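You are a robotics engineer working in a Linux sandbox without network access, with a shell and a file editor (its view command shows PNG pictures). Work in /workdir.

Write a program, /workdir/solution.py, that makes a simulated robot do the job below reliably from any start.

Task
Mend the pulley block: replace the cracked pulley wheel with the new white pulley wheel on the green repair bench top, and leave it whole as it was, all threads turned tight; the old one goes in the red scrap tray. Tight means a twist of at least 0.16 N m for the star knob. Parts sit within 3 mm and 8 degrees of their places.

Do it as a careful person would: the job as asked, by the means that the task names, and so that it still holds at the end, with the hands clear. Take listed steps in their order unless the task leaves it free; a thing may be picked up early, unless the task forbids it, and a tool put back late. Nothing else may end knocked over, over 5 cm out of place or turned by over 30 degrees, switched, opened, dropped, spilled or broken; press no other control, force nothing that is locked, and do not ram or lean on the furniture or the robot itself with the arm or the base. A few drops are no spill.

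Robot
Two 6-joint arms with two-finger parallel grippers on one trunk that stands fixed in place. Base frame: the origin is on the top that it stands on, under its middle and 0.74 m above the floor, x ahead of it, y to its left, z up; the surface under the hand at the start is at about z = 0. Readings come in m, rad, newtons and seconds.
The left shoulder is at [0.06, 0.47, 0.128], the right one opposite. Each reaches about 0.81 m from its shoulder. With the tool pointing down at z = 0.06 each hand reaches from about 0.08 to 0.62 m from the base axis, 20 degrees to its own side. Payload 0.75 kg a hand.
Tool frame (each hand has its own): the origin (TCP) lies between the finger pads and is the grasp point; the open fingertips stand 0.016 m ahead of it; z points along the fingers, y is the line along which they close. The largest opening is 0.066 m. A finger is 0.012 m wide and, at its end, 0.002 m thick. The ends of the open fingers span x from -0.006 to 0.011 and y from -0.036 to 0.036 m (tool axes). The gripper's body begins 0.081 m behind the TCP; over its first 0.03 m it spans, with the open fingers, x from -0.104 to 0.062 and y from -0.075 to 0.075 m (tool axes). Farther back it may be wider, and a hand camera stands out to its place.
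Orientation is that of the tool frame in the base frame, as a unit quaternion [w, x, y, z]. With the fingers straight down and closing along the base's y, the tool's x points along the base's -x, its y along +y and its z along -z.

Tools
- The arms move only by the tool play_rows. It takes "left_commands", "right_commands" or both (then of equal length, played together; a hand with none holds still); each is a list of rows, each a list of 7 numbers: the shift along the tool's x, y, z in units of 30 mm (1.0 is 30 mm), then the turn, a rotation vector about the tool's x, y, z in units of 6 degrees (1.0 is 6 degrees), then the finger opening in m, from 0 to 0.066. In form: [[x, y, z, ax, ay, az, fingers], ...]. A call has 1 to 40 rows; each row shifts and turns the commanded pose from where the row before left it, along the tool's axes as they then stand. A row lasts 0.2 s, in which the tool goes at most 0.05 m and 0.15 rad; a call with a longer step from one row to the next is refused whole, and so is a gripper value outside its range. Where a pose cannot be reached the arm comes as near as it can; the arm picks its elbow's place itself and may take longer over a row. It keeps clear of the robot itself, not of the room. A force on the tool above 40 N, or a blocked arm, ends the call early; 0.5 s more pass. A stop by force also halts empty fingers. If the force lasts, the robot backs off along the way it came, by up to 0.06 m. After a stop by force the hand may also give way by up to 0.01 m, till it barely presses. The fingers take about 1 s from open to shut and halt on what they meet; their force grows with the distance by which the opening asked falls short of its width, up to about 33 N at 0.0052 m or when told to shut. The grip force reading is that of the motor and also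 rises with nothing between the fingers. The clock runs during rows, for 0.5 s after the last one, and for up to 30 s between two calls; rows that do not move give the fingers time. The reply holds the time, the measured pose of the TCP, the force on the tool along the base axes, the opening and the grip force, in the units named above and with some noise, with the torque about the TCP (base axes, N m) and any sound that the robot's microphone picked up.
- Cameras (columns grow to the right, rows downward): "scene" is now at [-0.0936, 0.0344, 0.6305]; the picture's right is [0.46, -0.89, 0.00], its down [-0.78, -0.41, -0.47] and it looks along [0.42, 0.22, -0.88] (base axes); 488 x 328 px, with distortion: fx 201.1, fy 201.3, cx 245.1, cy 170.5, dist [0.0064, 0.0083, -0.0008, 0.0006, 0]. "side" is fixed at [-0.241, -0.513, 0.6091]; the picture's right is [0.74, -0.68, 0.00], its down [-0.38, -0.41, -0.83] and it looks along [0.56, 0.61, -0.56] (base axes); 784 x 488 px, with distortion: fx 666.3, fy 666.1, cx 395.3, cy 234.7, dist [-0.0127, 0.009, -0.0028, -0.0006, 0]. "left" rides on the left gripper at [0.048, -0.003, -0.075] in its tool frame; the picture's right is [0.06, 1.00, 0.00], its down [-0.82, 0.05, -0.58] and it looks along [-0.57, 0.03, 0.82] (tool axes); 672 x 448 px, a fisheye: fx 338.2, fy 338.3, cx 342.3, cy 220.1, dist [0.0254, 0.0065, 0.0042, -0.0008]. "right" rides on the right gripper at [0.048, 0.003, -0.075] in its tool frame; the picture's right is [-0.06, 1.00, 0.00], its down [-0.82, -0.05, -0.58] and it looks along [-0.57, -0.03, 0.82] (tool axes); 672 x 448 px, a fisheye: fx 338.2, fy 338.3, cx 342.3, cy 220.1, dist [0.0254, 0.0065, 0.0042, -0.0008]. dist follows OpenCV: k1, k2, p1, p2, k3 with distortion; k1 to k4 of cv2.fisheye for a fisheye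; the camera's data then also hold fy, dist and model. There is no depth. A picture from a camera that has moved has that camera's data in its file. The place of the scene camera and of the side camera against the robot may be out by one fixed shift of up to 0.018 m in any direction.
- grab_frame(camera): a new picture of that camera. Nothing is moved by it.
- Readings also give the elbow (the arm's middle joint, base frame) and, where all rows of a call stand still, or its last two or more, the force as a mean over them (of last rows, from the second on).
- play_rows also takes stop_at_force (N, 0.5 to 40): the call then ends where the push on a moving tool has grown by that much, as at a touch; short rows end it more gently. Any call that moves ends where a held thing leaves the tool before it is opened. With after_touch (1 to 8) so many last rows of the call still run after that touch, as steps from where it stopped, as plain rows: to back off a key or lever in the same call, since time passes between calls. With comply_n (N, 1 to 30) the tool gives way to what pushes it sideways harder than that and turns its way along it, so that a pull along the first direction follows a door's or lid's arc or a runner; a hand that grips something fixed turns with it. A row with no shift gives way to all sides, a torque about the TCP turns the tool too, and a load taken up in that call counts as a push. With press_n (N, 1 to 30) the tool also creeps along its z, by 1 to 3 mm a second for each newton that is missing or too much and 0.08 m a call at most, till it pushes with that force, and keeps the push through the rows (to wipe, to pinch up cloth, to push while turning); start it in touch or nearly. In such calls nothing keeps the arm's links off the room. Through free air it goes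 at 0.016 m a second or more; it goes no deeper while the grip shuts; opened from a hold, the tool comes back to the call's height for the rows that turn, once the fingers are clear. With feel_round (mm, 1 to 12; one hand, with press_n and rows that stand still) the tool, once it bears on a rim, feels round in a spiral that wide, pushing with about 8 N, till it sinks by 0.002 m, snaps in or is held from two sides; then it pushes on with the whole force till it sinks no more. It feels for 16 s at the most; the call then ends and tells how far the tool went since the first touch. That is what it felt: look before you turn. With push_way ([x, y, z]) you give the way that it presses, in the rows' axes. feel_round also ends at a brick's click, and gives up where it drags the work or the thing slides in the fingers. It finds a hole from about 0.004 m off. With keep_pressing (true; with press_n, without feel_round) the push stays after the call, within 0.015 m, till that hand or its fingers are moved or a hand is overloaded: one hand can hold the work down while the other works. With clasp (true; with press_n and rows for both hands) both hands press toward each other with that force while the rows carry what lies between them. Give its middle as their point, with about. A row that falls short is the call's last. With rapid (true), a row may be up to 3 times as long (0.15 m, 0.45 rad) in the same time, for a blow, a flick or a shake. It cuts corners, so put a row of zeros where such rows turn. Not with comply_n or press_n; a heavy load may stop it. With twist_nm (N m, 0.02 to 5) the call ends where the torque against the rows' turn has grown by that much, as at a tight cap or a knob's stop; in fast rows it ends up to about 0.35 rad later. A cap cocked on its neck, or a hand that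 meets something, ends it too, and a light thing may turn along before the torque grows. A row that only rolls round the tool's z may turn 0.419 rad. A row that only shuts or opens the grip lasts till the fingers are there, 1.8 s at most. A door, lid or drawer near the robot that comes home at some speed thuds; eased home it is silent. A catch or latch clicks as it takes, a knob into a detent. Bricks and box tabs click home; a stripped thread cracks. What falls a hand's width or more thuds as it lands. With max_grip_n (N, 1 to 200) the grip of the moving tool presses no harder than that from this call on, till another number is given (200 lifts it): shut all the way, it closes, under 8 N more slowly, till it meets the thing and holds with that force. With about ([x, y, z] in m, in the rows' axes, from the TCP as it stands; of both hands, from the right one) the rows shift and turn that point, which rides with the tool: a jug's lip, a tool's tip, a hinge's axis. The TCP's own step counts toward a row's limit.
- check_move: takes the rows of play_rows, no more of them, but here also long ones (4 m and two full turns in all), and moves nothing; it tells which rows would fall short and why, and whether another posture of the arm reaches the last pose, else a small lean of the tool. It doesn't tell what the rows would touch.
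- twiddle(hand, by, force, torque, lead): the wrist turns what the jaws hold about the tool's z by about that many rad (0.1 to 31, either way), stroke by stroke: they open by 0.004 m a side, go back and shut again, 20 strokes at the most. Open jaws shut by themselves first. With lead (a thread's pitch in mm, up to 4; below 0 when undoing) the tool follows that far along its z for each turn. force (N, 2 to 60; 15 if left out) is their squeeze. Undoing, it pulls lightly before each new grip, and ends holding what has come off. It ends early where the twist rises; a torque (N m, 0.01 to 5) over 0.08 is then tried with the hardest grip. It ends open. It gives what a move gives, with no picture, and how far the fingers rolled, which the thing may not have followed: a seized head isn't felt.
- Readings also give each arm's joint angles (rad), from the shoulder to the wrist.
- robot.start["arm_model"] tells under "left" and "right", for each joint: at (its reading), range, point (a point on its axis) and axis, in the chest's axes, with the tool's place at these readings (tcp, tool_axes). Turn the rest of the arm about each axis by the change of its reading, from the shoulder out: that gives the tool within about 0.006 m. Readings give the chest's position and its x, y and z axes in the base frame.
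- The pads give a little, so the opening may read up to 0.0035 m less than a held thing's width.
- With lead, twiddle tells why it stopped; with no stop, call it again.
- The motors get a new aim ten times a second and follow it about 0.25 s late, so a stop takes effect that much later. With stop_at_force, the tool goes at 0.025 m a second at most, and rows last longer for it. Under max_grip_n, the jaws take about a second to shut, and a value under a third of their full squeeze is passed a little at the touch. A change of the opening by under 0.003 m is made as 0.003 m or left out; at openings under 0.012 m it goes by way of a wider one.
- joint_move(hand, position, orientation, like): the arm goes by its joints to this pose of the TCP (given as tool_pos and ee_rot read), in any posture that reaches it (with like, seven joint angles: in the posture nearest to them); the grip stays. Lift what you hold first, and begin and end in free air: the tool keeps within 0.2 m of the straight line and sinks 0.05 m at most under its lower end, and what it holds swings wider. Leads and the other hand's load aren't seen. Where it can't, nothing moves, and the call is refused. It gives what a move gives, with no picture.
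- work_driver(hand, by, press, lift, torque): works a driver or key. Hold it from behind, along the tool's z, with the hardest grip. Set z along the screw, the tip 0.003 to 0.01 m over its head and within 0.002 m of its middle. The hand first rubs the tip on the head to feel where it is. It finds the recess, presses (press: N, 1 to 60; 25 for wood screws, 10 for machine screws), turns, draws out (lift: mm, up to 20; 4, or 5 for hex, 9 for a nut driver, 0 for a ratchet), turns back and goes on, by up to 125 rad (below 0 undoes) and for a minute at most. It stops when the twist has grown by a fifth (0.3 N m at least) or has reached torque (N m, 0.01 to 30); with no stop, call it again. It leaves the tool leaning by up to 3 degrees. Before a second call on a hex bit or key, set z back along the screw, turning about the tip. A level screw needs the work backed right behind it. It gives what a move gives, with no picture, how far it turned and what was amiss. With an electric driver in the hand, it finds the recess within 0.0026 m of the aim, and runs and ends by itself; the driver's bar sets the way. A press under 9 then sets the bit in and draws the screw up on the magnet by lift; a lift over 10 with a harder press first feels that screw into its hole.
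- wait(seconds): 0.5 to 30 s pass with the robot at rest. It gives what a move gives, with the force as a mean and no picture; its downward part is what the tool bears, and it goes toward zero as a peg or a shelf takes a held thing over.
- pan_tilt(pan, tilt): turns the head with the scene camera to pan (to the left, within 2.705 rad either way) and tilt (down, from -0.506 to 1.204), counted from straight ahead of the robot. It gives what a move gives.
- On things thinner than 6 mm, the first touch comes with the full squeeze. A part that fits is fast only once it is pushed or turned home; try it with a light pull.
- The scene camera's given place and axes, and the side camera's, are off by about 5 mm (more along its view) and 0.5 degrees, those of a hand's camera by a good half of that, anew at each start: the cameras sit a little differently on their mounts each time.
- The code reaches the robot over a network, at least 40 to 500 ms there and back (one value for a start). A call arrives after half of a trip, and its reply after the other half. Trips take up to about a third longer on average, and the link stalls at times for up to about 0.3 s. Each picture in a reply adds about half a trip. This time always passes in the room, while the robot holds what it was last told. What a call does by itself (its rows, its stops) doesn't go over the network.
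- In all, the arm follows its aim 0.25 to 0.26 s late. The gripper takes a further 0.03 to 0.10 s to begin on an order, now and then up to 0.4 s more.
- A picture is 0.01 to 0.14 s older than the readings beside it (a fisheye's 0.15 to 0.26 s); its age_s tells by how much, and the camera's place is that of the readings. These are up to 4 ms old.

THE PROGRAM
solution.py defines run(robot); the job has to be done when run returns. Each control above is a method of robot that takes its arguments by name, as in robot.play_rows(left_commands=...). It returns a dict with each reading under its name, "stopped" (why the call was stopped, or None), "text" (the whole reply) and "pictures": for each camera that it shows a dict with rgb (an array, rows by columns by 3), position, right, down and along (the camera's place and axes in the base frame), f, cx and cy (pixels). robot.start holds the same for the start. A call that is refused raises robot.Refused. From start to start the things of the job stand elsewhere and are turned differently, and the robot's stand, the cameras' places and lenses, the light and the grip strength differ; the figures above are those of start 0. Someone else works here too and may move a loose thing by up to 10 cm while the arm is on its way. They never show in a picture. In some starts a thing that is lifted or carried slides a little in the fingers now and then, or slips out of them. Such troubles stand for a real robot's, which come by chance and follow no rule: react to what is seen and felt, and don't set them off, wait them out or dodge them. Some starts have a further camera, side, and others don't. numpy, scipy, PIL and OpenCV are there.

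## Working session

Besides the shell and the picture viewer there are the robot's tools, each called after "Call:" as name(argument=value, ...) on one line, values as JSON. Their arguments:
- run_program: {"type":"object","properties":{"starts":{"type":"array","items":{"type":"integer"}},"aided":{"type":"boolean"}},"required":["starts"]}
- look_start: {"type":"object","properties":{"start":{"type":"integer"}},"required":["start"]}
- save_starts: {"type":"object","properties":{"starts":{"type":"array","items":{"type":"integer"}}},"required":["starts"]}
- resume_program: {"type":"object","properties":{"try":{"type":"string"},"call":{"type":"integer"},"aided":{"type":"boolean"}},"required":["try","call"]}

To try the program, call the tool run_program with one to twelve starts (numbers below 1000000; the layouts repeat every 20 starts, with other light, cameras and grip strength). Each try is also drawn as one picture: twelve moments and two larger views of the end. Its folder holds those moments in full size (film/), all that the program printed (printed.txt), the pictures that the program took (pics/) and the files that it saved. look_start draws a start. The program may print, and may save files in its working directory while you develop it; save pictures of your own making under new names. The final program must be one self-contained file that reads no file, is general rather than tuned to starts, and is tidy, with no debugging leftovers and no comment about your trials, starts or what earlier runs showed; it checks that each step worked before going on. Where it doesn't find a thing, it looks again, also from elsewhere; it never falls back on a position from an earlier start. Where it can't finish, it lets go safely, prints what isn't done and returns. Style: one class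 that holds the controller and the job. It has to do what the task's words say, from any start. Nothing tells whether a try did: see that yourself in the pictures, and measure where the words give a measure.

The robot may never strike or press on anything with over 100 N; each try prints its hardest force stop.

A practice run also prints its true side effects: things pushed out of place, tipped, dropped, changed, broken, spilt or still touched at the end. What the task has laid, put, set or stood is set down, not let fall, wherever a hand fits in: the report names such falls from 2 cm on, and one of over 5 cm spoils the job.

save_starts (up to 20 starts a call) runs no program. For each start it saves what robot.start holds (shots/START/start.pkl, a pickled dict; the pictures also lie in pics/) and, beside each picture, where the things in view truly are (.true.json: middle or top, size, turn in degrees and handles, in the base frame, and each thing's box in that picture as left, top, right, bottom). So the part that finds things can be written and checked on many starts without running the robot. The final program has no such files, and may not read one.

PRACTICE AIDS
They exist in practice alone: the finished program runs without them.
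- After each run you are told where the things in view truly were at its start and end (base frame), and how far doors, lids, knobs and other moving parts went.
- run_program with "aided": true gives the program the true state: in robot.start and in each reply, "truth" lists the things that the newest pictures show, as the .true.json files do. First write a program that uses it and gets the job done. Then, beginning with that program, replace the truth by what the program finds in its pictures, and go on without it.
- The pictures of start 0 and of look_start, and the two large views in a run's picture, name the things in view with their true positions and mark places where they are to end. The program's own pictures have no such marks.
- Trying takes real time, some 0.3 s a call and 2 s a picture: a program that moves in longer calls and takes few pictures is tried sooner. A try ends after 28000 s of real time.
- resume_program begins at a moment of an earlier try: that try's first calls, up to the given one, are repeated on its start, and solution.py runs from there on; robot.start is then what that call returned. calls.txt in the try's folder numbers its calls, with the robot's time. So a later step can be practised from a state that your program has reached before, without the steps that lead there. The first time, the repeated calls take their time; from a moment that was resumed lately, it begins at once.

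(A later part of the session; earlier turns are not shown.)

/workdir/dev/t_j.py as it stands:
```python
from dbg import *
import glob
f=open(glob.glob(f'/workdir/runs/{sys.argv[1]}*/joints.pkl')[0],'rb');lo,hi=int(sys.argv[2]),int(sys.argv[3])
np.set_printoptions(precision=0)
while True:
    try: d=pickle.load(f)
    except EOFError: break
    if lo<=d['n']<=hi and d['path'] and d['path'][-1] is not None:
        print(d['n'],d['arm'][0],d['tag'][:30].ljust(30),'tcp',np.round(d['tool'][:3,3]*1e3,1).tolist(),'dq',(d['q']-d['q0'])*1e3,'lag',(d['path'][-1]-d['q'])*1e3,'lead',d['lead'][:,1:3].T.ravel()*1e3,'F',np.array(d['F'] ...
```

View /workdir/runs/037_start133/film.png

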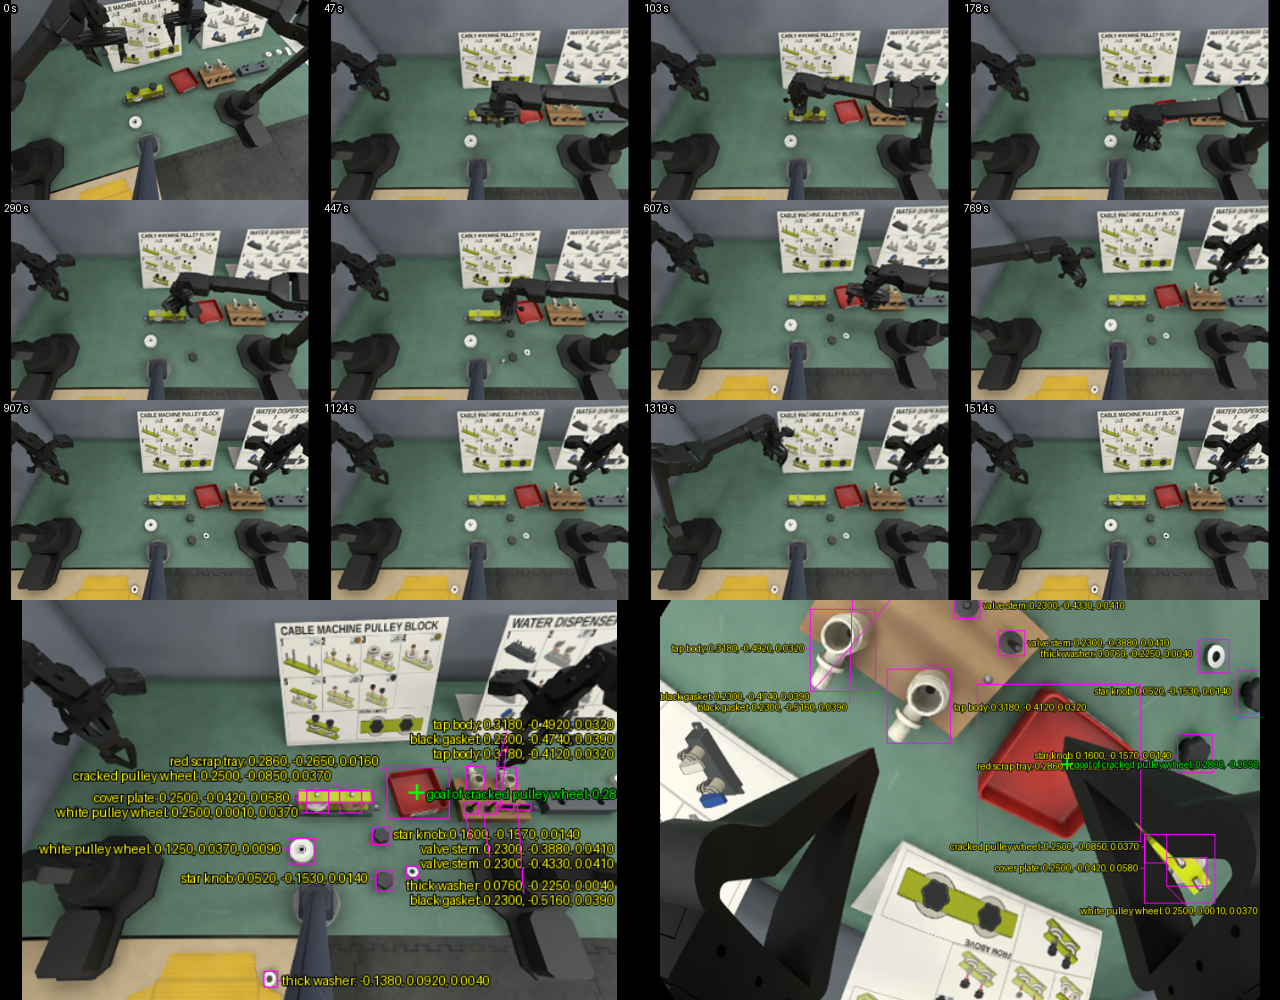

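```bash
cd /workdir; sed -n 58,92p runs/037_start133/log.txt | cut -c1-190; cd dev; python t_j.py 037_start133 140 196 | cut -c1-200;  grep -E "short|meet" ../runs/037*/texts.txt | sed 's/..\/runs\///; s/\/texts.txt//; s/play_rows.*approached as far as the arm can//' | cut -c1-200 | head -30
```

```text
  126 stroke -5.25 True turns -0.62 off [0.64 0.08 0.47] w 0.0347 Fz -0.3 Tz -0.02
  127 gripped knob [-0.73  0.   25.39] tcp [  1.15 -42.48 105.46] w 0.0347 F [-2.0, -4.6, -0.2] q6 -2.61
  128 pull error 0.8 F -3.5
  128 fast False
  128 DROP knob 28
  129 LOST knob [  0.66 -41.98 102.15] stopped: the held thing left the tool (test)
  129 FREE HANDS
  132 SEARCH knob
  134 plate [-0.46 -0.54 -0.84] [0.48]
  134 FOUND knob seated [  0.22 -43.06  79.97] [([-188, -111, 16], 0), ([11, -48, 94], 0)]
  136 locate knob True [  0.08 -43.65  80.05] change [ 0.58 -0.01 -0.03 -2.94] [0.72, 0.65]
  145 gripped knob [-0.76  0.   25.64] tcp [  0.02 -44.35 105.71] w 0.0347 F [0.4, -0.8, 0.7] q6 -0.51
  146 pull error -7.5 F -1.2
  146 fast False
  149 held knob [ 3.77 -0.1  38.43] change [ -4.53  -0.1  -12.8    0.52 221.78   4.34] foot [ -91.4  -116.68   30.67] [0.53, 0.89]
  151 held knob [ 3.68 -0.15 38.54] change [ 0.11 -0.06 -0.09 -0.   -1.59  0.16] foot [ -87.69 -113.77   10.17] [0.81]
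  151 FREE HANDS
  155 held knob [ 3.69 -0.12 38.55] change [-0.01  0.03 -0.01 -0.   -0.2  -0.66] foot [ -92.15 -114.63   30.02] [0.89]
  157 set down 2.2 tcp [ -92.54 -115.59   40.63] w 0.0347 F [-0.2, 1.9, 3.2] q6 0.73
  161 locate knob True [ -87.56 -111.81    0.05] change [ 1.35  0.16  0.05 -6.72] [0.65, 0.65]
  161 CHECKPOINT 2 lay_aside ['knob'] clock 390.3 wall 616
  163 plate [ 0.04 -0.64 -0.  ] [0.61]
  170 gripped washer [ 5.01  0.   21.37] tcp [ 0.98 47.35 83.4 ] w 0.025 F [-0.1, -0.1, 0.6] q6 -0.38
  173 held washer [ 4.18 -0.2  21.06] change [ 0.82 -0.2   0.31 -0.    3.08  0.  ] foot [-173.28 -184.41   41.71] [0.78, 0.88]
  175 held washer [ 4.02 -0.25 21.5 ] change [ 0.17 -0.05 -0.44 -0.    0.51  0.  ] foot [-172.94 -182.02    9.67] [0.57, 0.55]
  175 FREE HANDS
  179 held washer [ 4.22 -0.21 21.08] change [-0.2   0.04  0.42 -0.    3.2   0.  ] foot [-173.74 -185.78   41.24] [0.84]
  181 set down 1.3 tcp [-173.66 -180.3    22.45] w 0.025 F [-0.9, 2.2, 2.3] q6 -0.04
  185 locate washer True [-173.78 -183.91   -0.58] change [   -0.39     0.19    -0.58 -1577.52] [0.65, 0.67, 0.0, 0.0]
  185 CHECKPOINT 3 lay_aside ['washer'] clock 427.3 wall 678
  187 plate [0.58 0.47 0.19] [0.7]
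  196 gripped washer [ 5.09  0.   20.15] tcp [  0.73 -37.6   82.16] w 0.025 F [0.0, -1.1, 0.4] q6 -0.44
  197 DROP washer 45
  198 LOST washer [-31.2  -89.26  78.8 ] stopped: the held thing left the tool (test)
  198 FREE HANDS
140 r play:move:settle               tcp [0.5, -42.5, 108.2] dq [0. 0. 0. 0. 0. 0.] lag [ 4.  1.  2. -1. -6.  5.] lead [-28.  -4. -25.  -5.] F [0. 0. 2.]
141 r play:move:settle               tcp [0.7, -42.3, 107.9] dq [-0.  0.  1.  0. -2. -2.] lag [ 4.  1.  3. -1. -5.  8.] lead [-28.  -3. -25.  -5.] F [ 0. -0.  2.]
142 r play:move:settle               tcp [0.6, -42.4, 107.7] dq [ 0.  0.  0.  0. -0.  0.] lag [ 4.  1.  3. -1. -5.  9.] lead [-28.  -3. -25.  -4.] F [0. 1. 2.]
143 r play:move:settle               tcp [0.4, -42.7, 106.6] dq [ 0. -0.  4.  0. -4.  0.] lag [ 3.  1. -0. -1. -1.  9.] lead [-27.  -3. -25.  -3.] F [0. 2. 2.]
144 r play:move:settle               tcp [-0.4, -44.3, 105.3] dq [0. 2. 2. 0. 6. 7.] lag [ 3. -0. -2. -1. -2.  3.] lead [-27.  -2. -25.  -3.] F [-1. -3. -0.]
145 r play:grip:close_on             tcp [0.0, -44.4, 105.7] dq [-0. -0. -1. -2.  1.  2.] lag [  4. -15. -12.   1.   2.  -0.] lead [-27.  -2. -25.  -3.] F [ 0. -1.  1.]
146 r play:move:mv                   tcp [1.2, -42.0, 118.2] dq [  0. -11. -28.  -0.  28.  -0.] lag [  3. -22.  -7.  -1.  -4.   2.] lead [-27.  -2. -25.  -3.] F [ 1.  2. -1.]
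147 r play:move:rise                 tcp [2.2, -39.9, 137.3] dq [  0. -14. -45.   0.  51.  -4.] lag [  3. -24.  -5.  -1.  -6.   6.] lead [-27.  -2. -25.  -3.] F [-0.  2. -3.]
148 r play:move:travel               tcp [-89.1, -114.4, 69.1] dq [ 154. -224.  556.   -3. -328. 1014.] lag [10. 12. -3.  1. -4. 11.] lead [-26.  -2. -20.  -3.] F [0. 1. 1.]
150 r play:move:set_down             tcp [-91.5, -117.4, 48.5] dq [  79.  -65.  188. -192. -296.  222.] lag [12. -8. -1. -1. -9. 12.] lead [-24.  -3. -18.  -2.] F [ 0.  5. -2.]
152 l play:grip:free_hands           tcp [12.3, 435.5, 202.2] dq [0. 0. 0. 0. 0. 0.] lag [  7. -12.  -5.  -1.   2.  10.] lead [-17.  -6. -10.  -1.] F [-0.  0.  0.]
153 r play:move:rise                 tcp [-91.3, -116.1, 88.2] dq [ -0. -87. -59.  29. 128. -44.] lag [ 11. -11. -15.  -4.   5.  12.] lead [-24.  -3. -18.  -2.] F [-0.  1. -4.]
154 r play:move:travel               tcp [-89.7, -112.3, 68.6] dq [ -77.  161. -139.  168.  174. -172.] lag [ 3.  5.  5. -1. -9.  6.] lead [-21.  -3. -18.  -2.] F [-0.  1.  3.]
156 r play:move:set_down             tcp [-91.9, -115.7, 46.4] dq [  75.  -64.  193. -186. -307.  207.] lag [ 14. -14.   2.  -9.  -1.  18.] lead [-21.  -2. -18.  -1.] F [ 2.  5. -2.]
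157 r play:move:set_down             tcp [-92.5, -115.6, 40.6] dq [  4.  15.   7. -10. -18.  18.] lag [10.  5.  4. -4. -7.  7.] lead [-21.  -2. -17.  -1.] F [-0.  2.  3.]
158 r play:let_go:park               tcp [-92.3, -116.0, 40.6] dq [-0. -0. -0. -2.  2.  2.] lag [  6. -12.  -9.  -1.  -1.   4.] lead [-21.  -2. -17.  -1.] F [-0.  0. -4.]
159 r play:grip:let_go               tcp [-92.0, -116.2, 41.1] dq [ 0. -1. -0. -2.  2.  0.] lag [  6. -11.  -9.  -2.  -1.   5.] lead [-21.  -2. -17.  -1.] F [-0.  0. -3.]
160 r play:move:rise                 tcp [-92.0, -114.9, 63.6] dq [ -0. -54. -28.  19.  68. -27.] lag [ 10. -11. -17.  -4.   7.  10.] lead [-21.  -2. -17.  -1.] F [-0.  1. -4.]
162 r play:move:travel               tcp [-0.8, 46.7, 117.3] dq [ -158.   618. -1124.   185.   692. -1070.] lag [ -1.   4. -17.  -0.  -1.  -4.] lead [-19.  -2. -17.  -1.] F [-2. -9. -1.]
164 r play:move:settle               tcp [1.3, 47.0, 102.0] dq [ -3.  12.  31.  -3. -44.  -0.] lag [ 0.  3. -1. -3. -5. -1.] lead [-30.  -5. -21.  -8.] F [1. 2. 3.]
165 r play:move:settle               tcp [1.2, 46.0, 97.9] dq [-0.  5.  5. -0. -2. -5.] lag [ 9. -1. -5. -0. -4.  4.] lead [-30.  -4. -21.  -7.] F [-3. -7. -1.]
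166 r play:move:lower_round          tcp [1.5, 47.4, 85.9] dq [  0.  12.  20.   0. -35.   0.] lag [  8.  -2.   6.  -1. -11.   9.] lead [-29.  -3. -21.  -7.] F [0. 1. 2.]
167 r play:move:settle               tcp [1.5, 47.5, 84.1] dq [-0.  2.  3.  0. -5.  0.] lag [  8.  -3.   6.  -1. -10.  10.] lead [-29.  -3. -21.  -5.] F [1. 2. 2.]
168 r play:move:settle               tcp [1.5, 47.6, 82.7] dq [ 0. -0.  5. -0. -7.  0.] lag [  8. -16.   2.  -1.  -4.  11.] lead [-29.  -3. -21.  -4.] F [0. 3. 0.]
169 r play:move:settle               tcp [0.9, 46.6, 81.6] dq [ 0. -0.  4.  0.  0.  2.] lag [  8. -16.  -1.  -1.   0.  10.] lead [-29.  -3. -21.  -3.] F [3. 7. 1.]
170 r play:grip:close_on             tcp [1.0, 47.4, 83.4] dq [-0. -1. -5.  2.  3. -5.] lag [  2. -15.  -7.  -2.  -2.   6.] lead [-29.  -3. -21.  -3.] F [-0. -0.  1.]
171 r play:move:rise                 tcp [2.0, 49.8, 116.4] dq [  0. -16. -84.   0.  93.  -5.] lag [  6. -33.  -4.  -1.  -2.   6.] lead [-29.  -3. -21.  -3.] F [ 0.  0. -4.]
172 r play:move:travel               tcp [-173.6, -180.5, 62.8] dq [ 334. -767. 1274.  -11. -505.  359.] lag [ 5.  6. -0.  1. -7. -3.] lead [-31.  -3. -16.  -3.] F [0. 3. 1.]
174 r play:move:set_down             tcp [-173.3, -178.4, 31.2] dq [  -1.   84.   47.   -3. -136.    2.] lag [  2.   9.   5.   6. -10.  -6.] lead [-20.  -4. -16.  -3.] F [0. 1. 2.]
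176 l play:grip:free_hands           tcp [12.3, 435.5, 202.2] dq [0. 0. 0. 0. 0. 0.] lag [  7. -12.  -5.  -1.   2.  10.] lead [-17.  -6. -10.  -1.] F [0. 0. 0.]
177 r play:move:rise                 tcp [-172.4, -178.3, 69.7] dq [   1. -102.  -57.   -4.  147.    0.] lag [  7.  -7. -17.   3.   5.   4.] lead [-20.  -4. -16.  -3.] F [-0. -0. -4.]
178 r play:move:travel               tcp [-174.0, -181.8, 62.4] dq [  0.  16.  14.   9. -12.  -5.] lag [ 4. 13. -4.  3. -7. -1.] lead [-18.  -4. -17.  -3.] F [1. 2. 3.]
180 r play:move:set_down             tcp [-174.1, -180.4, 29.6] dq [  -3.   85.   51.    3. -142.   -7.] lag [ 4. 11. -1. -0. -7.  8.] lead [-17.  -1. -17.  -4.] F [-0. -1.  2.]
181 r play:move:set_down             tcp [-173.7, -180.3, 22.4] dq [ -2.  20.  11.  -1. -33.  -5.] lag [ 6. 11. -4. -2. -2. 10.] lead [-17.  -1. -17.  -4.] F [-1.  2.  2.]
182 r play:let_go:park               tcp [-173.6, -180.3, 22.2] dq [ 0.  0.  1. -0. -2. -2.] lag [  6.  -9. -11.  -2.   2.   8.] lead [-17.  -1. -17.  -4.] F [-0. -0. -4.]
183 r play:grip:let_go               tcp [-173.6, -180.1, 22.5] dq [-0. -0. -1.  0.  1. -4.] lag [ 6. -9. -9. -3. -1.  9.] lead [-17.  -1. -17.  -4.] F [-1. -0. -4.]
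184 r play:move:rise                 tcp [-172.9, -178.6, 62.9] dq [   3. -107.  -61.   -4.  159.   -3.] lag [  5. -10. -13.   5.   3.   9.] lead [-17.  -1. -17.  -4.] F [ 1.  1. -4.]
186 r play:move:travel               tcp [1.0, -41.0, 110.3] dq [-404.  487. -801.    7.  338. -391.] lag [ 3.  2. -7.  1.  0.  1.] lead [-16.  -1. -16.  -4.] F [-2. -4.  0.]
188 r play:move:settle               tcp [1.8, -36.1, 99.1] dq [  4.  25.   2.  -2. -31.  -2.] lag [ 6. -3. 12.  0. -9.  5.] lead [-24.  -1. -17.  -2.] F [1. 2. 3.]
189 r play:move:settle               tcp [2.1, -36.8, 98.5] dq [-1. -0.  2.  0. -1.  2.] lag [  0. -26.  11.   3.  -9.   7.] lead [-24.  -1. -17.  -1.] F [ 1.  3. -2.]
190 r play:move:settle               tcp [2.1, -36.8, 98.5] dq [-0. -0.  0.  0.  0.  0.] lag [  4. -25.  11.   4.  -9.   7.] lead [-24.  -1. -17.  -0.] F [ 1.  3. -1.]
191 r play:move:settle               tcp [1.2, -37.3, 97.4] dq [-0. -1.  6.  4. -5. -0.] lag [  4. -24.   6.   1.  -5.   3.] lead [-24.  -1. -17.   0.] F [ 3.  8. -0.]
192 r play:move:lower_round          tcp [1.3, -37.4, 84.4] dq [ -1.  13.  26.   0. -42.  -2.] lag [ 4.  2.  6. -1. -5.  9.] lead [-24.  -1. -17.   1.] F [0. 0. 2.]
193 r play:move:settle               tcp [1.1, -37.2, 83.1] dq [ 0.  2.  2.  0. -4.  2.] lag [ 8.  2.  6. -1. -5.  8.] lead [-24.  -1. -17.   1.] F [-0.  0.  2.]
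194 r play:move:settle               tcp [0.9, -37.8, 82.0] dq [-0.  2.  0. -0.  2. -0.] lag [ 4. -0.  6. -1. -2.  8.] lead [-24.  -1. -17.   1.] F [-1. -2.  1.]
195 r play:move:settle               tcp [0.6, -37.9, 81.5] dq [ 1.  1.  1.  0. -0.  2.] lag [  7. -13.   5.  -1.  -6.   6.] lead [-24.  -1. -17.   1.] F [2. 1. 0.]
196 r play:grip:close_on             tcp [0.7, -37.6, 82.2] dq [ 0. -1. -1. -0.  0. -0.] lag [  4. -12.  -7.  -1.  -0.   3.] lead [-24.  -1. -17.   2.] F [ 0. -1.  0.]
```

```bash
cd /workdir && ls && wc -l job.py && cmp job.py dev/job_v11.py && echo same && cat solution.py && ls runs | tail -15
```

```text
__pycache__
dev
frozen
job.py
mont.py
pics
runs
shots
solution.py
start0
view
1891 job.py
same
import sys; sys.path[:0]=['/workdir/frozen']
import job
sys.path[1:1]=['/workdir/dev']
from drop import *
def run(robot):
    seed=int(abs(robot.start['left_tool_pos'][0])*1e4)
    j=dsetup(robot)
    try:
        j.persist(j.prepare);trial(j,seed,0.6,0.15,0.025,0.1)
    except RuntimeError as e:
        print('GAVE UP',e);j.robot.plan=None;j.let_be()
035_start229
035_start249
035_start269
036_start9
037_start130
037_start131
037_start132
037_start133
037_start134
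037_start135
037_start136
037_start137
037_start138
037_start139
037_start149
```

```bash
cd /workdir && sed -n 1,420p job.py
```

```text
"""Mends the pulley block: takes it apart, swaps the cracked wheel and builds it up again.

Lengths are in metres and angles in radians. The world frame is the block's own: its origin lies on the bench
under the block's middle, y runs along the block and z points up. Poses are 4x4 matrices.
"""
from contextlib import suppress
from types import SimpleNamespace

import cv2
import numpy as np
from numpy.linalg import inv, norm, solve
from scipy.ndimage import distance_transform_edt, gaussian_filter1d, maximum_filter1d
from scipy.spatial import KDTree
from scipy.spatial.transform import Rotation

JOINTS = [0, 1, 3, 4, 5, 6]
# How far a joint's command lies from its reading while the joint falls, and while it rises.
LEADS = np.array([[-3, -26, -15, -2, -3, -4], [3, -3, -2, 2, 3, 4]]) * 1e-3
OPEN = 0.066
TIP = 0.016
PAD_X = 0.004
AXLE_Y = 0.0431
AXLE_TOP = 0.082
TRAY_FLOOR = 0.004
LOBE = np.pi / 3
STROKE = 5 * LOBE
# The knobs' thread: advance for each radian, and the turn from catching to seating.
LEAD = 0.0015 / (2 * np.pi)
THREAD = 6.05 * 2 * np.pi
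TIGHT = 0.3
# How far the hand can lean just above the bench.
LEAN = 0.61
MAP_CELL, MAP_HALF = 0.006, 0.55
NUDGES = 0.0015 * np.array([(0, 0), (0, 1), (0, -1), (1, 0), (-1, 0)])
# Each material's colour, and how far it strays in yellowness, greenness and log brightness.
COLOURS = dict(
    bench=((95, 126, 110), (0.09, 0.075, 0.35)), lime=((145, 160, 24), (0.35, 0.2, 0.3)),
    cradle=((62, 62, 70), (0.12, 0.08, 0.15)), black=((52, 52, 56), (0.12, 0.08, 0.15)),
    white=((220, 220, 218), (0.1, 0.08, 0.09)), brown=((128, 108, 66), (0.14, 0.11, 0.2)),
    brass=((135, 107, 32), (0.25, 0.15, 0.3)), steel=((170, 170, 175), (0.12, 0.07, 0.2)),
    red=((185, 50, 50), (0.25, 0.35, 0.3)))
MATERIALS = list(COLOURS)
# The colours that a material may be taken for in light and shade.
GUISES = {**{material: {material} for material in MATERIALS}, 'black': {'black', 'cradle'},
          'cradle': {'black', 'cradle'}, 'white': {'white', 'steel'}, 'steel': {'black', 'cradle', 'steel', 'white'}}
# The colours of the glints and reflections on brass.
SHEEN = {'white', 'brown', 'lime'}


def pose(shift=(0, 0, 0), turn=(0, 0, 0)):
    T = np.eye(4)
    T[:3, :3] = cv2.Rodrigues(np.array(turn, float))[0]
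    T[:3, 3] = shift
    return T


def twist(T):
    return np.r_[T[:3, 3], Rotation.from_matrix(T[:3, :3]).as_rotvec()]


def apply(T, points):
    return points @ T[:3, :3].T + T[:3, 3]


def downward(place, yaw):
    """Pose of a tool that points straight down."""
    return pose(place, (0, 0, yaw)) @ np.diag([-1.0, 1, -1, 1])


def raised(T, height):
    return pose((0, 0, height)) @ T


def heading(T):
    """Yaw of a part, or of a tool that points down."""
    return np.arctan2(-T[0, 1], T[1, 1])


def wrapped(angle):
    return (angle + np.pi) % (2 * np.pi) - np.pi


def gap(A, B):
    """Shift and turn, along the world's axes, that take pose B to pose A."""
    return np.r_[A[:3, 3] - B[:3, 3], Rotation.from_matrix(A[:3, :3] @ B[:3, :3].T).as_rotvec()]


def jacobian(f, x, step=1e-6):
    r = f(x)
    return r, np.array([(f(x + e) - r) / step for e in np.eye(len(x)) * step]).T


def camera_pose(pic):
    T = pose(pic['position'])
    T[:3, :3] = Rotation.from_matrix(np.array([pic['right'], pic['down'], pic['along']]).T).as_matrix()
    return T


def project(pic, P):
    """Pixels of points given in the camera's frame."""
    d = pic['dist']
    if pic['model'] == 'fisheye':
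        r = np.hypot(P[..., 0], P[..., 1]) + 1e-12
        t = np.arctan2(r, P[..., 2])
        t2 = t * t
        s = t * (1 + t2 * (d[0] + t2 * (d[1] + t2 * (d[2] + t2 * d[3])))) / r
        x, y = P[..., 0] * s, P[..., 1] * s
    else:
        a, b = P[..., 0] / P[..., 2], P[..., 1] / P[..., 2]
        r2 = a * a + b * b
        s = 1 + r2 * (d[0] + r2 * (d[1] + r2 * d[4]))
        x = a * s + 2 * d[2] * a * b + d[3] * (r2 + 2 * a * a)
        y = b * s + d[2] * (r2 + 2 * b * b) + 2 * d[3] * a * b
    return np.stack([pic['f'] * x + pic['cx'], pic['fy'] * y + pic['cy']], -1)


def rays(pic, pixels):
    """Unit rays, in the camera's frame, through these pixels."""
    K = np.array([[pic['f'], 0, pic['cx']], [0, pic['fy'], pic['cy']], [0, 0, 1]])
    undo = cv2.fisheye.undistortPoints if pic['model'] == 'fisheye' else cv2.undistortPoints
    xy = undo(np.asarray(pixels, float).reshape(-1, 1, 2), K, np.array(pic['dist'], float)).reshape(-1, 2)
    D = np.c_[xy, np.ones(len(xy))]
    return D / norm(D, axis=1)[:, None]


def sample(image, pixels):
    grid = pixels.reshape(len(pixels), -1, 2).astype(np.float32)
    values = cv2.remap(image, grid, None, cv2.INTER_LINEAR, borderMode=cv2.BORDER_REPLICATE)
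    return values.reshape(*pixels.shape[:-1], -1)


def tint(rgb):
    """Colour as yellowness, greenness and log brightness."""
    rgb = np.asarray(rgb, np.float32)
    level = rgb.mean(-1) + 20
    return np.stack([(rgb[..., 1] - rgb[..., 2]) / level, (rgb[..., 1] - rgb[..., 0]) / level,
                     0.35 * np.log(level)], -1)


TINTS = tint([colour for colour, _ in COLOURS.values()])


def looks_like(pic, material):
    """The pixels that have this material's colour."""
    return (((pic['tint'] - TINTS[MATERIALS.index(material)]) / COLOURS[material][1]) ** 2).sum(-1) < 4.5


def taken_for(tints, materials):
    """Which of these tints lie nearer to one of these materials' than to any other's."""
    nearest = norm((tints[..., None, :] - TINTS) / [0.2, 0.1, 0.2], axis=-1).argmin(-1)
    return np.isin(MATERIALS, list(materials))[nearest]


def opened(mask, size):
    """A mask without what is narrower than this."""
    return cv2.morphologyEx(mask.astype(np.uint8), cv2.MORPH_OPEN, np.ones((size, size))) > 0


def widened(mask, size):
    return cv2.dilate(mask.astype(np.uint8), np.ones((size, size))) > 0


def balanced(pic):
    """The picture with its colour cast and exposure evened out on the bench's green."""
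    rgb = pic['rgb'].astype(np.float32)
    green = (abs(tint(cv2.blur(rgb, (3, 3)))[..., :2] - [0.12, 0.27]) < [0.2, 0.14]).all(-1)
    if green.mean() > 0.03:
        rgb *= COLOURS['bench'][0] / np.median(rgb[green], 0)
    smooth = cv2.GaussianBlur(np.sqrt(rgb), (0, 0), 1.3)
    slopes = np.dstack([cv2.Sobel(smooth, -1, 1, 0, scale=1 / 8), cv2.Sobel(smooth, -1, 0, 1, scale=1 / 8)])
    return dict(pic, rgb=rgb, tint=tint(cv2.GaussianBlur(rgb, (0, 0), 0.7)), slopes=slopes)


def viewed(pic, camera, hidden, solids):
    """A picture with its camera's pose, the pixels that the robot hides, and the solids that stand in the way."""
    return SimpleNamespace(pic=pic, camera=camera, hidden=hidden, solids=solids)


def solid(kind, a, b, z0, z1, material, at=(0, 0, 0), edges=True, hole=0.0, bulge=0.0):
    """A box of half sides a and b, a cylinder of radius a, or a star whose six lobes stand out from radius a
    by b; from height z0 to z1. A flat one stands for an edge, which may be rounded with the radius bulge."""
    return SimpleNamespace(kind=kind, a=a, b=b, z0=z0, z1=z1, material=MATERIALS.index(material), T=pose(at),
                           edges=edges, hole=hole, bulge=bulge)


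def placed(T, solids):
    return [SimpleNamespace(**{**vars(s), 'T': T @ s.T}) for s in solids]


def rings(material, *circles, at=(0, 0, 0)):
    """Round edges, each given by its radius and height."""
    return [solid('cyl', radius, 0, z, z, material, at) for radius, z in circles]


def grown(s, margin):
    return SimpleNamespace(**{**vars(s), 'a': s.a + margin, 'b': s.b + margin * (s.kind == 'box')})


def wheel_shape(material):
    return rings(material, (0.0295, 0.0013), (0.0294, 0.0165), (0.0111, 0.0177), (0.0086, 0.0177)) + [
        solid('cyl', 0.029, 0, 0.0013, 0.0023, material, edges=False),
        solid('cyl', 0.023, 0, 0.002, 0.016, material, edges=False),
        solid('cyl', 0.0111, 0, 0.016, 0.0175, 'steel', edges=False, hole=0.005),
        solid('cyl', 0.0292, 0, 0.0155, 0.0164, material, edges=False, hole=0.0125)]


def collar_shape(material, radius):
    return rings(material, (radius, 0.0003), (radius - 0.0004, 0.008), (0.0061, 0.008)) + [
        solid('cyl', radius - 0.0004, 0, 0, 0.0079, material, edges=False, hole=0.0061)]


SHAPES = dict(
    knob=[*rings('black', (0.0105, 0)), solid('cyl', 0.0105, 0, 0, 0.014, 'black'),
          solid('star', 0.0195, 0.0013, 0.0202, 0.0202, 'black', bulge=0.0105),
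          solid('star', 0.0169, 0.0013, 0.0272, 0.0272, 'black'),
          solid('star', 0.0165, 0.0013, 0.014, 0.027, 'black', edges=False),
          solid('star', 0.0188, 0.0013, 0.0182, 0.0212, 'black', edges=False)],
    cover=[solid('cyl', 0.0061, 0, 0.008, 0.008, 'lime', (x, 0, 0)) for x in (-AXLE_Y, AXLE_Y)]
    + [solid('box', 0.09, 0.016, 0.0002, 0.008, 'lime')],
    washer=collar_shape('steel', 0.013), spacer=collar_shape('brass', 0.01),
    wheel=wheel_shape('white'), cracked=wheel_shape('brown'),
    tray=[solid('box', 0.0625, 0.0625, 0.032, 0.032, 'red'),
          solid('box', 0.06, 0.06, 0, TRAY_FLOOR, 'red', edges=False)]
    + [solid('box', a, b, 0, 0.0318, 'red', (x, y, 0), False) for k in (-0.061, 0.061)
       for a, b, x, y in ((0.0015, 0.0625, k, 0), (0.0625, 0.0015, 0, k))],
    plate=[solid('box', 0.0179, 0.0899, 0.018, 0.0196, 'lime')])
CRADLE = [solid('box', 0.0302, 0.1022, 0, 0.0116, 'cradle'), solid('box', 0.0265, 0.0985, 0.0116, 0.018, 'cradle')]
for _end in (-1, 1):
    CRADLE += [solid('box', 0.0112, 0.0093, 0, 0.0047, 'cradle', (0, 0.115 * _end, 0)),
               solid('cyl', 0.0045, 0, 0.0047, 0.006, 'white', (0, 0.115 * _end, 0), False)]
    SHAPES['plate'] += [solid('cyl', 0.004, 0, 0.02, 0.054, 'steel', (0, 0.081 * _end, 0), False),
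                        solid('cyl', 0.01, 0, 0.02, 0.028, 'brass', (0, AXLE_Y * _end, 0), False),
                        solid('cyl', 0.0049, 0, 0.028, 0.081, 'steel', (0, AXLE_Y * _end, 0)),
                        *rings('steel', (0.0041, AXLE_TOP), (0.005, 0.0811), at=(0, AXLE_Y * _end, 0))]
FACES = {kind: solids[-1] for kind, solids in SHAPES.items()}
FACES['knob'] = solid('star', 0.019, 0.0013, 0, 0.026, 'black')
FACES['tray'] = solid('box', 0.0625, 0.0625, 0, 0.026, 'red')
# Plain bodies for the parts' silhouettes from any side; the last solid of each is the widest.
BODIES = {kind: [SimpleNamespace(**{**vars(face), 'z0': 0, 'hole': 0})] for kind, face in FACES.items()}
BODIES['knob'] = [solid('cyl', radius, 0, z0, z1, 'black')
                  for radius, z0, z1 in ((0.0105, 0, 0.014), (0.0175, 0.014, 0.027), (0.0197, 0.0165, 0.024))]
# The tilts, in degrees, at which a part comes to rest on a level face.
RESTS = {**dict.fromkeys(FACES, (0, 90)), 'knob': (0, 61, 90, 180), 'tray': (0,)}
FINGERTIPS = [solid('box', 0.0052, OPEN / 2, TIP, TIP, 'black', (PAD_X, 0, 0))]
YAW_SEARCH = dict(knob=(LOBE / 2, 0.075), cover=(0.06, 0.012), tray=(0.06, 0.02))


def grip_on(opening, width, height=0.018, offset=PAD_X, symmetry=np.pi / 12):
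    """How a part is taken: across its own y, the TCP this high over its foot and this far off its axis."""
    return SimpleNamespace(opening=opening, width=width, symmetry=symmetry,
                           tool=downward((0, 0, height), 0) @ pose((-offset, 0, 0)))


GRIPS = dict(knob=grip_on(0.05, 0.0347, 0.024, 0, np.pi / 3), washer=grip_on(0.042, 0.0252, 0.0185),
             cover=grip_on(0.048, 0.0312, symmetry=np.pi), spacer=grip_on(0.036, 0.0192),
             wheel=grip_on(OPEN, 0.0562), cracked=grip_on(OPEN, 0.0562))


def cast(solids, origin, D):
    """Distance to, and index of, the first solid on each ray; index -1 is the bench."""
    with np.errstate(all='ignore'):
        best = np.where(D[:, 2] < 0, -origin[2] / D[:, 2], 9.0)
        who = np.full(len(D), -1)
        for i, s in enumerate(solids):
            o, d = (origin - s.T[:3, 3]) @ s.T[:3, :3], D @ s.T[:3, :3]
            slabs = [(2, s.z0, s.z1)] + ([(0, -s.a, s.a), (1, -s.b, s.b)] if s.kind == 'box' else [])
            near, far = -np.inf, np.inf
            for k, low, high in slabs:
                t0, t1 = (low - o[k]) / d[:, k], (high - o[k]) / d[:, k]
                near, far = np.maximum(near, np.minimum(t0, t1)), np.minimum(far, np.maximum(t0, t1))
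            if s.kind == 'star':
                levels = (np.linspace(s.z0, s.z1, 4)[:, None] - o[2]) / d[:, 2]
                near = np.where(covers(s, o + levels[..., None] * d), levels, np.inf).min(0)
                far = near + 1e-4
            elif s.kind == 'cyl':
                A, B = d[:, 0] ** 2 + d[:, 1] ** 2, d[:, :2] @ o[:2]
                root = np.sqrt(B * B - A * (o[:2] @ o[:2] - s.a ** 2))
                near, far = np.maximum(near, (-B - root) / A), np.minimum(far, (-B + root) / A)
            hit = (near < far) & (near > 0) & (near < best)
            best = np.where(hit, near, best)
            who[hit] = i
    return best, who


def shadow(pic, camera, solids):
    """The pixels that these solids cover."""
    rows, columns = pic['rgb'].shape[:2]
    grid = np.mgrid[1.5:rows:4, 1.5:columns:4][::-1]
    who = cast(solids, camera[:3, 3], rays(pic, grid.reshape(2, -1).T) @ camera[:3, :3].T)[1]
    return np.kron(who.reshape(grid.shape[1:]) >= 0, np.ones((4, 4), bool))[:rows, :columns]


def outline(s, eye, step=0.0015):
    """Points on a solid's edges as seen from the eye, and the edges' directions there: a box's twelve edges
    but the short ones, the rim of a flat round solid, or the two sides of a tall one."""
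    o = (eye - s.T[:3, 3]) @ s.T[:3, :3]
    if s.kind != 'box' and s.z0 == s.z1:
        angle = np.linspace(0, 2 * np.pi, max(30, int(6.28 * s.a / step)), endpoint=False)
        slope = np.arctan((s.a - o[0] * np.cos(angle) - o[1] * np.sin(angle)) / (o[2] - s.z1)).clip(-0.7, 0.7)
        radius, z = s.a + s.bulge * (np.cos(slope) - 1), s.z1 + s.bulge * np.sin(slope)
        rim, ahead = (np.c_[(radius + s.b * np.cos(6 * t))[:, None] * np.c_[np.cos(t), np.sin(t)], z]
                      for t in (angle, angle + 1e-4))
        return apply(s.T, rim), (ahead - rim) / norm(ahead - rim, axis=1)[:, None] @ s.T[:3, :3].T
    if s.kind == 'box':
        corners = np.array([(-1, -1), (1, -1), (1, 1), (-1, 1)]) * [s.a, s.b]
        lines = [((*corners[k - 1], z), (*corners[k], z)) for k in range(4) for z in {s.z0, s.z1}]
    else:
        sides = np.arctan2(o[1], o[0]) + np.array([-1, 1]) * np.arccos(min(s.a / np.hypot(*o[:2]), 1))
        corners, lines = s.a * np.c_[np.cos(sides), np.sin(sides)], []
    lines += [((*c, s.z0), (*c, s.z1)) for c in corners if s.z1 - s.z0 > 0.005]
    points, tangents = [], []
    for start, end in np.array(lines):
        length = norm(end - start)
        along = np.linspace(0.002, length - 0.002, max(2, int(length / (1.3 * step))))[:, None]
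        points.append(start + along * (end - start) / length)
        tangents.append(np.tile((end - start) / length, (len(along), 1)))
    return apply(s.T, np.vstack(points)), np.vstack(tangents) @ s.T[:3, :3].T


def normals(pic, camera, points, tangents):
    """Pixels of edge points, and the edges' normals in the picture."""
    into = inv(camera)
    pixels = project(pic, apply(into, points))
    along = project(pic, apply(into, points + 1e-4 * tangents)) - pixels
    return pixels, along[:, ::-1] * [1, -1] / (norm(along, axis=1)[:, None] + 1e-12)


def profiles(pic, pixels, normal, offsets):
    """The picture's colours across edge points."""
    across = pixels[:, None, None] + offsets[None, :, None, None] * normal[:, None, None]
    along = np.array([-1.5, 0, 1.5])[None, None, :, None] * (normal[:, ::-1] * [1, -1])[:, None, None]
    return sample(pic['rgb'].astype(np.float32), across + along).mean(2)


def refine_edge(colours, offsets, index):
    """Offset of the steepest colour step near each index, and whether there is one."""
    row = np.arange(len(index))
    step = colours[row, index + 5] - colours[row, index - 5]
    slope = gaussian_filter1d(np.einsum('nsk,nk->ns', colours, step), 1.5, axis=1, order=1)
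    peak = np.where(abs(np.arange(len(offsets)) - index[:, None]) <= 4, slope, -1e9).argmax(1)
    a, b, c = slope[row, peak - 1], slope[row, peak], slope[row, peak + 1]
    return offsets[peak] + 0.25 * (a - c) / np.minimum(a - 2 * b + c, -1e-6), (b >= a) & (b >= c)


def match_edges(pic, camera, solids, wanted, reach, hidden):
    """Finds in the picture the visible edges of the solids with the wanted indices."""
    eye = camera[:3, 3]
    found = [(*outline(solids[i], eye), i) for i in wanted if solids[i].edges]
    points, tangents = np.vstack([f[0] for f in found]), np.vstack([f[1] for f in found])
    owner = np.concatenate([np.full(len(f[0]), f[2]) for f in found])
    pixels, normal = normals(pic, camera, points, tangents)
    keep = inside(pixels, hidden)
    if keep.sum() < 8:
        return None
    points, owner, pixels, normal = points[keep], owner[keep], pixels[keep], normal[keep]
    beside = pixels + np.array([-2.5, -0.3, 0.3, 2.5])[:, None, None] * normal
    depth, who = (v.reshape(4, -1) for v in cast(solids, eye, rays(pic, beside) @ camera[:3, :3].T))
    material = np.array([s.material for s in solids] + [0])[who]
    distance = norm(points - eye, axis=1)
    keep = ((who[1:3] == owner) & (abs(depth[1:3] - distance) < 0.003)).any(0) & (depth[1:3].min(0) > distance - 0.003)
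    keep &= (material[0] == material[1]) & (material[1] != material[2]) & (material[2] == material[3])
    if keep.sum() < 8:
        return None
    points, pixels, normal = points[keep], pixels[keep], normal[keep]
    before, after = TINTS[material[1, keep]][:, None], TINTS[material[2, keep]][:, None]
    offsets = np.arange(-reach - 4, reach + 4.01, 0.5)
    colours = profiles(pic, pixels, normal, offsets)
    tints, step = tint(colours), after - before
    rise = 7 * gaussian_filter1d((tints * step).sum(2) / (step * step).sum(2), 2.0, axis=1, order=1)
    odd = sum(norm((np.roll(tints, k, 1) - t) * [1, 1, 0.5], axis=2) for k, t in ((6, before), (-6, after)))
    score = np.minimum(rise, 0.8) * np.exp(-0.5 * (offsets / (reach + 1)) ** 2 - (odd / 0.9) ** 2) + 1e-3 * rise
    score[:, :8] = score[:, -8:] = -1
    offset, good = refine_edge(colours, offsets, score.argmax(1))
    good &= score.max(1) > 0.12
    return SimpleNamespace(points=points[good], normal=normal[good], tried=len(points),
                           pixels=(pixels + offset[:, None] * normal)[good])


def misfit(pic, camera, points, edges):
    return ((project(pic, apply(inv(camera), points)) - edges.pixels) * edges.normal).sum(1)


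def robust_step(residuals, x, prior, scale):
    """Gauss-Newton steps on edge residuals; gives the parameters, their information and the residuals."""
    for _ in range(4):
        r, J = jacobian(residuals, x)
        weight = 1.3 / (1 + (r / scale) ** 2)
        information = J.T @ (J * weight[:, None])
        x = x - solve(information + prior, J.T @ (weight * r) + prior @ x)
    return x, information, residuals(x)


def inside(pixels, hidden):
    """Which pixels lie in the picture and are not hidden."""
    size = np.array(hidden.shape[::-1])
    column, row = np.moveaxis(pixels.clip(0, size - 1).astype(int), -1, 0)
    return ((pixels > 4) & (pixels < size - 5)).all(-1) & ~hidden[row, column]


def rims(own, others, eye):
    """The points on the edges of these solids that the eye can see, and the edges' directions there."""
    points, tangents = map(np.vstack, zip(*(outline(s, eye) for s in own if s.edges)))
    distance = norm(points - eye, axis=1)
    seen = cast(own + others, eye, (points - eye) / distance[:, None])[0] > distance - 0.0008
    return points[seen], tangents[seen]


def edge_scores(view, solids, T, poses):
    """How much of their outline the solids show in the picture at each of these poses near T."""
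    points, tangents = rims(solids, placed(inv(T), view.solids), apply(inv(T), view.camera[:3, 3]))
    if len(points) < 10:
        return np.zeros(len(poses))
    step = 1 + len(points) // 120
    into = inv(view.camera) @ poses
    pixels, ahead = (project(view.pic, np.einsum('gjk,nk->gnj', into[:, :3, :3], p[::step]) + into[:, None, :3, 3])
                     for p in (points, points + 1e-4 * tangents))
    along = (ahead - pixels) / (norm(ahead - pixels, axis=-1, keepdims=True) + 1e-12)
    slopes = np.stack([sample(view.pic['slopes'][..., k:k + 3], pixels) for k in (0, 3)], -1)
    across, lengthwise = (norm(np.einsum('gnck,gnk->gnc', slopes, way), axis=-1)
                          for way in (along[..., ::-1] * [1, -1], along))
```

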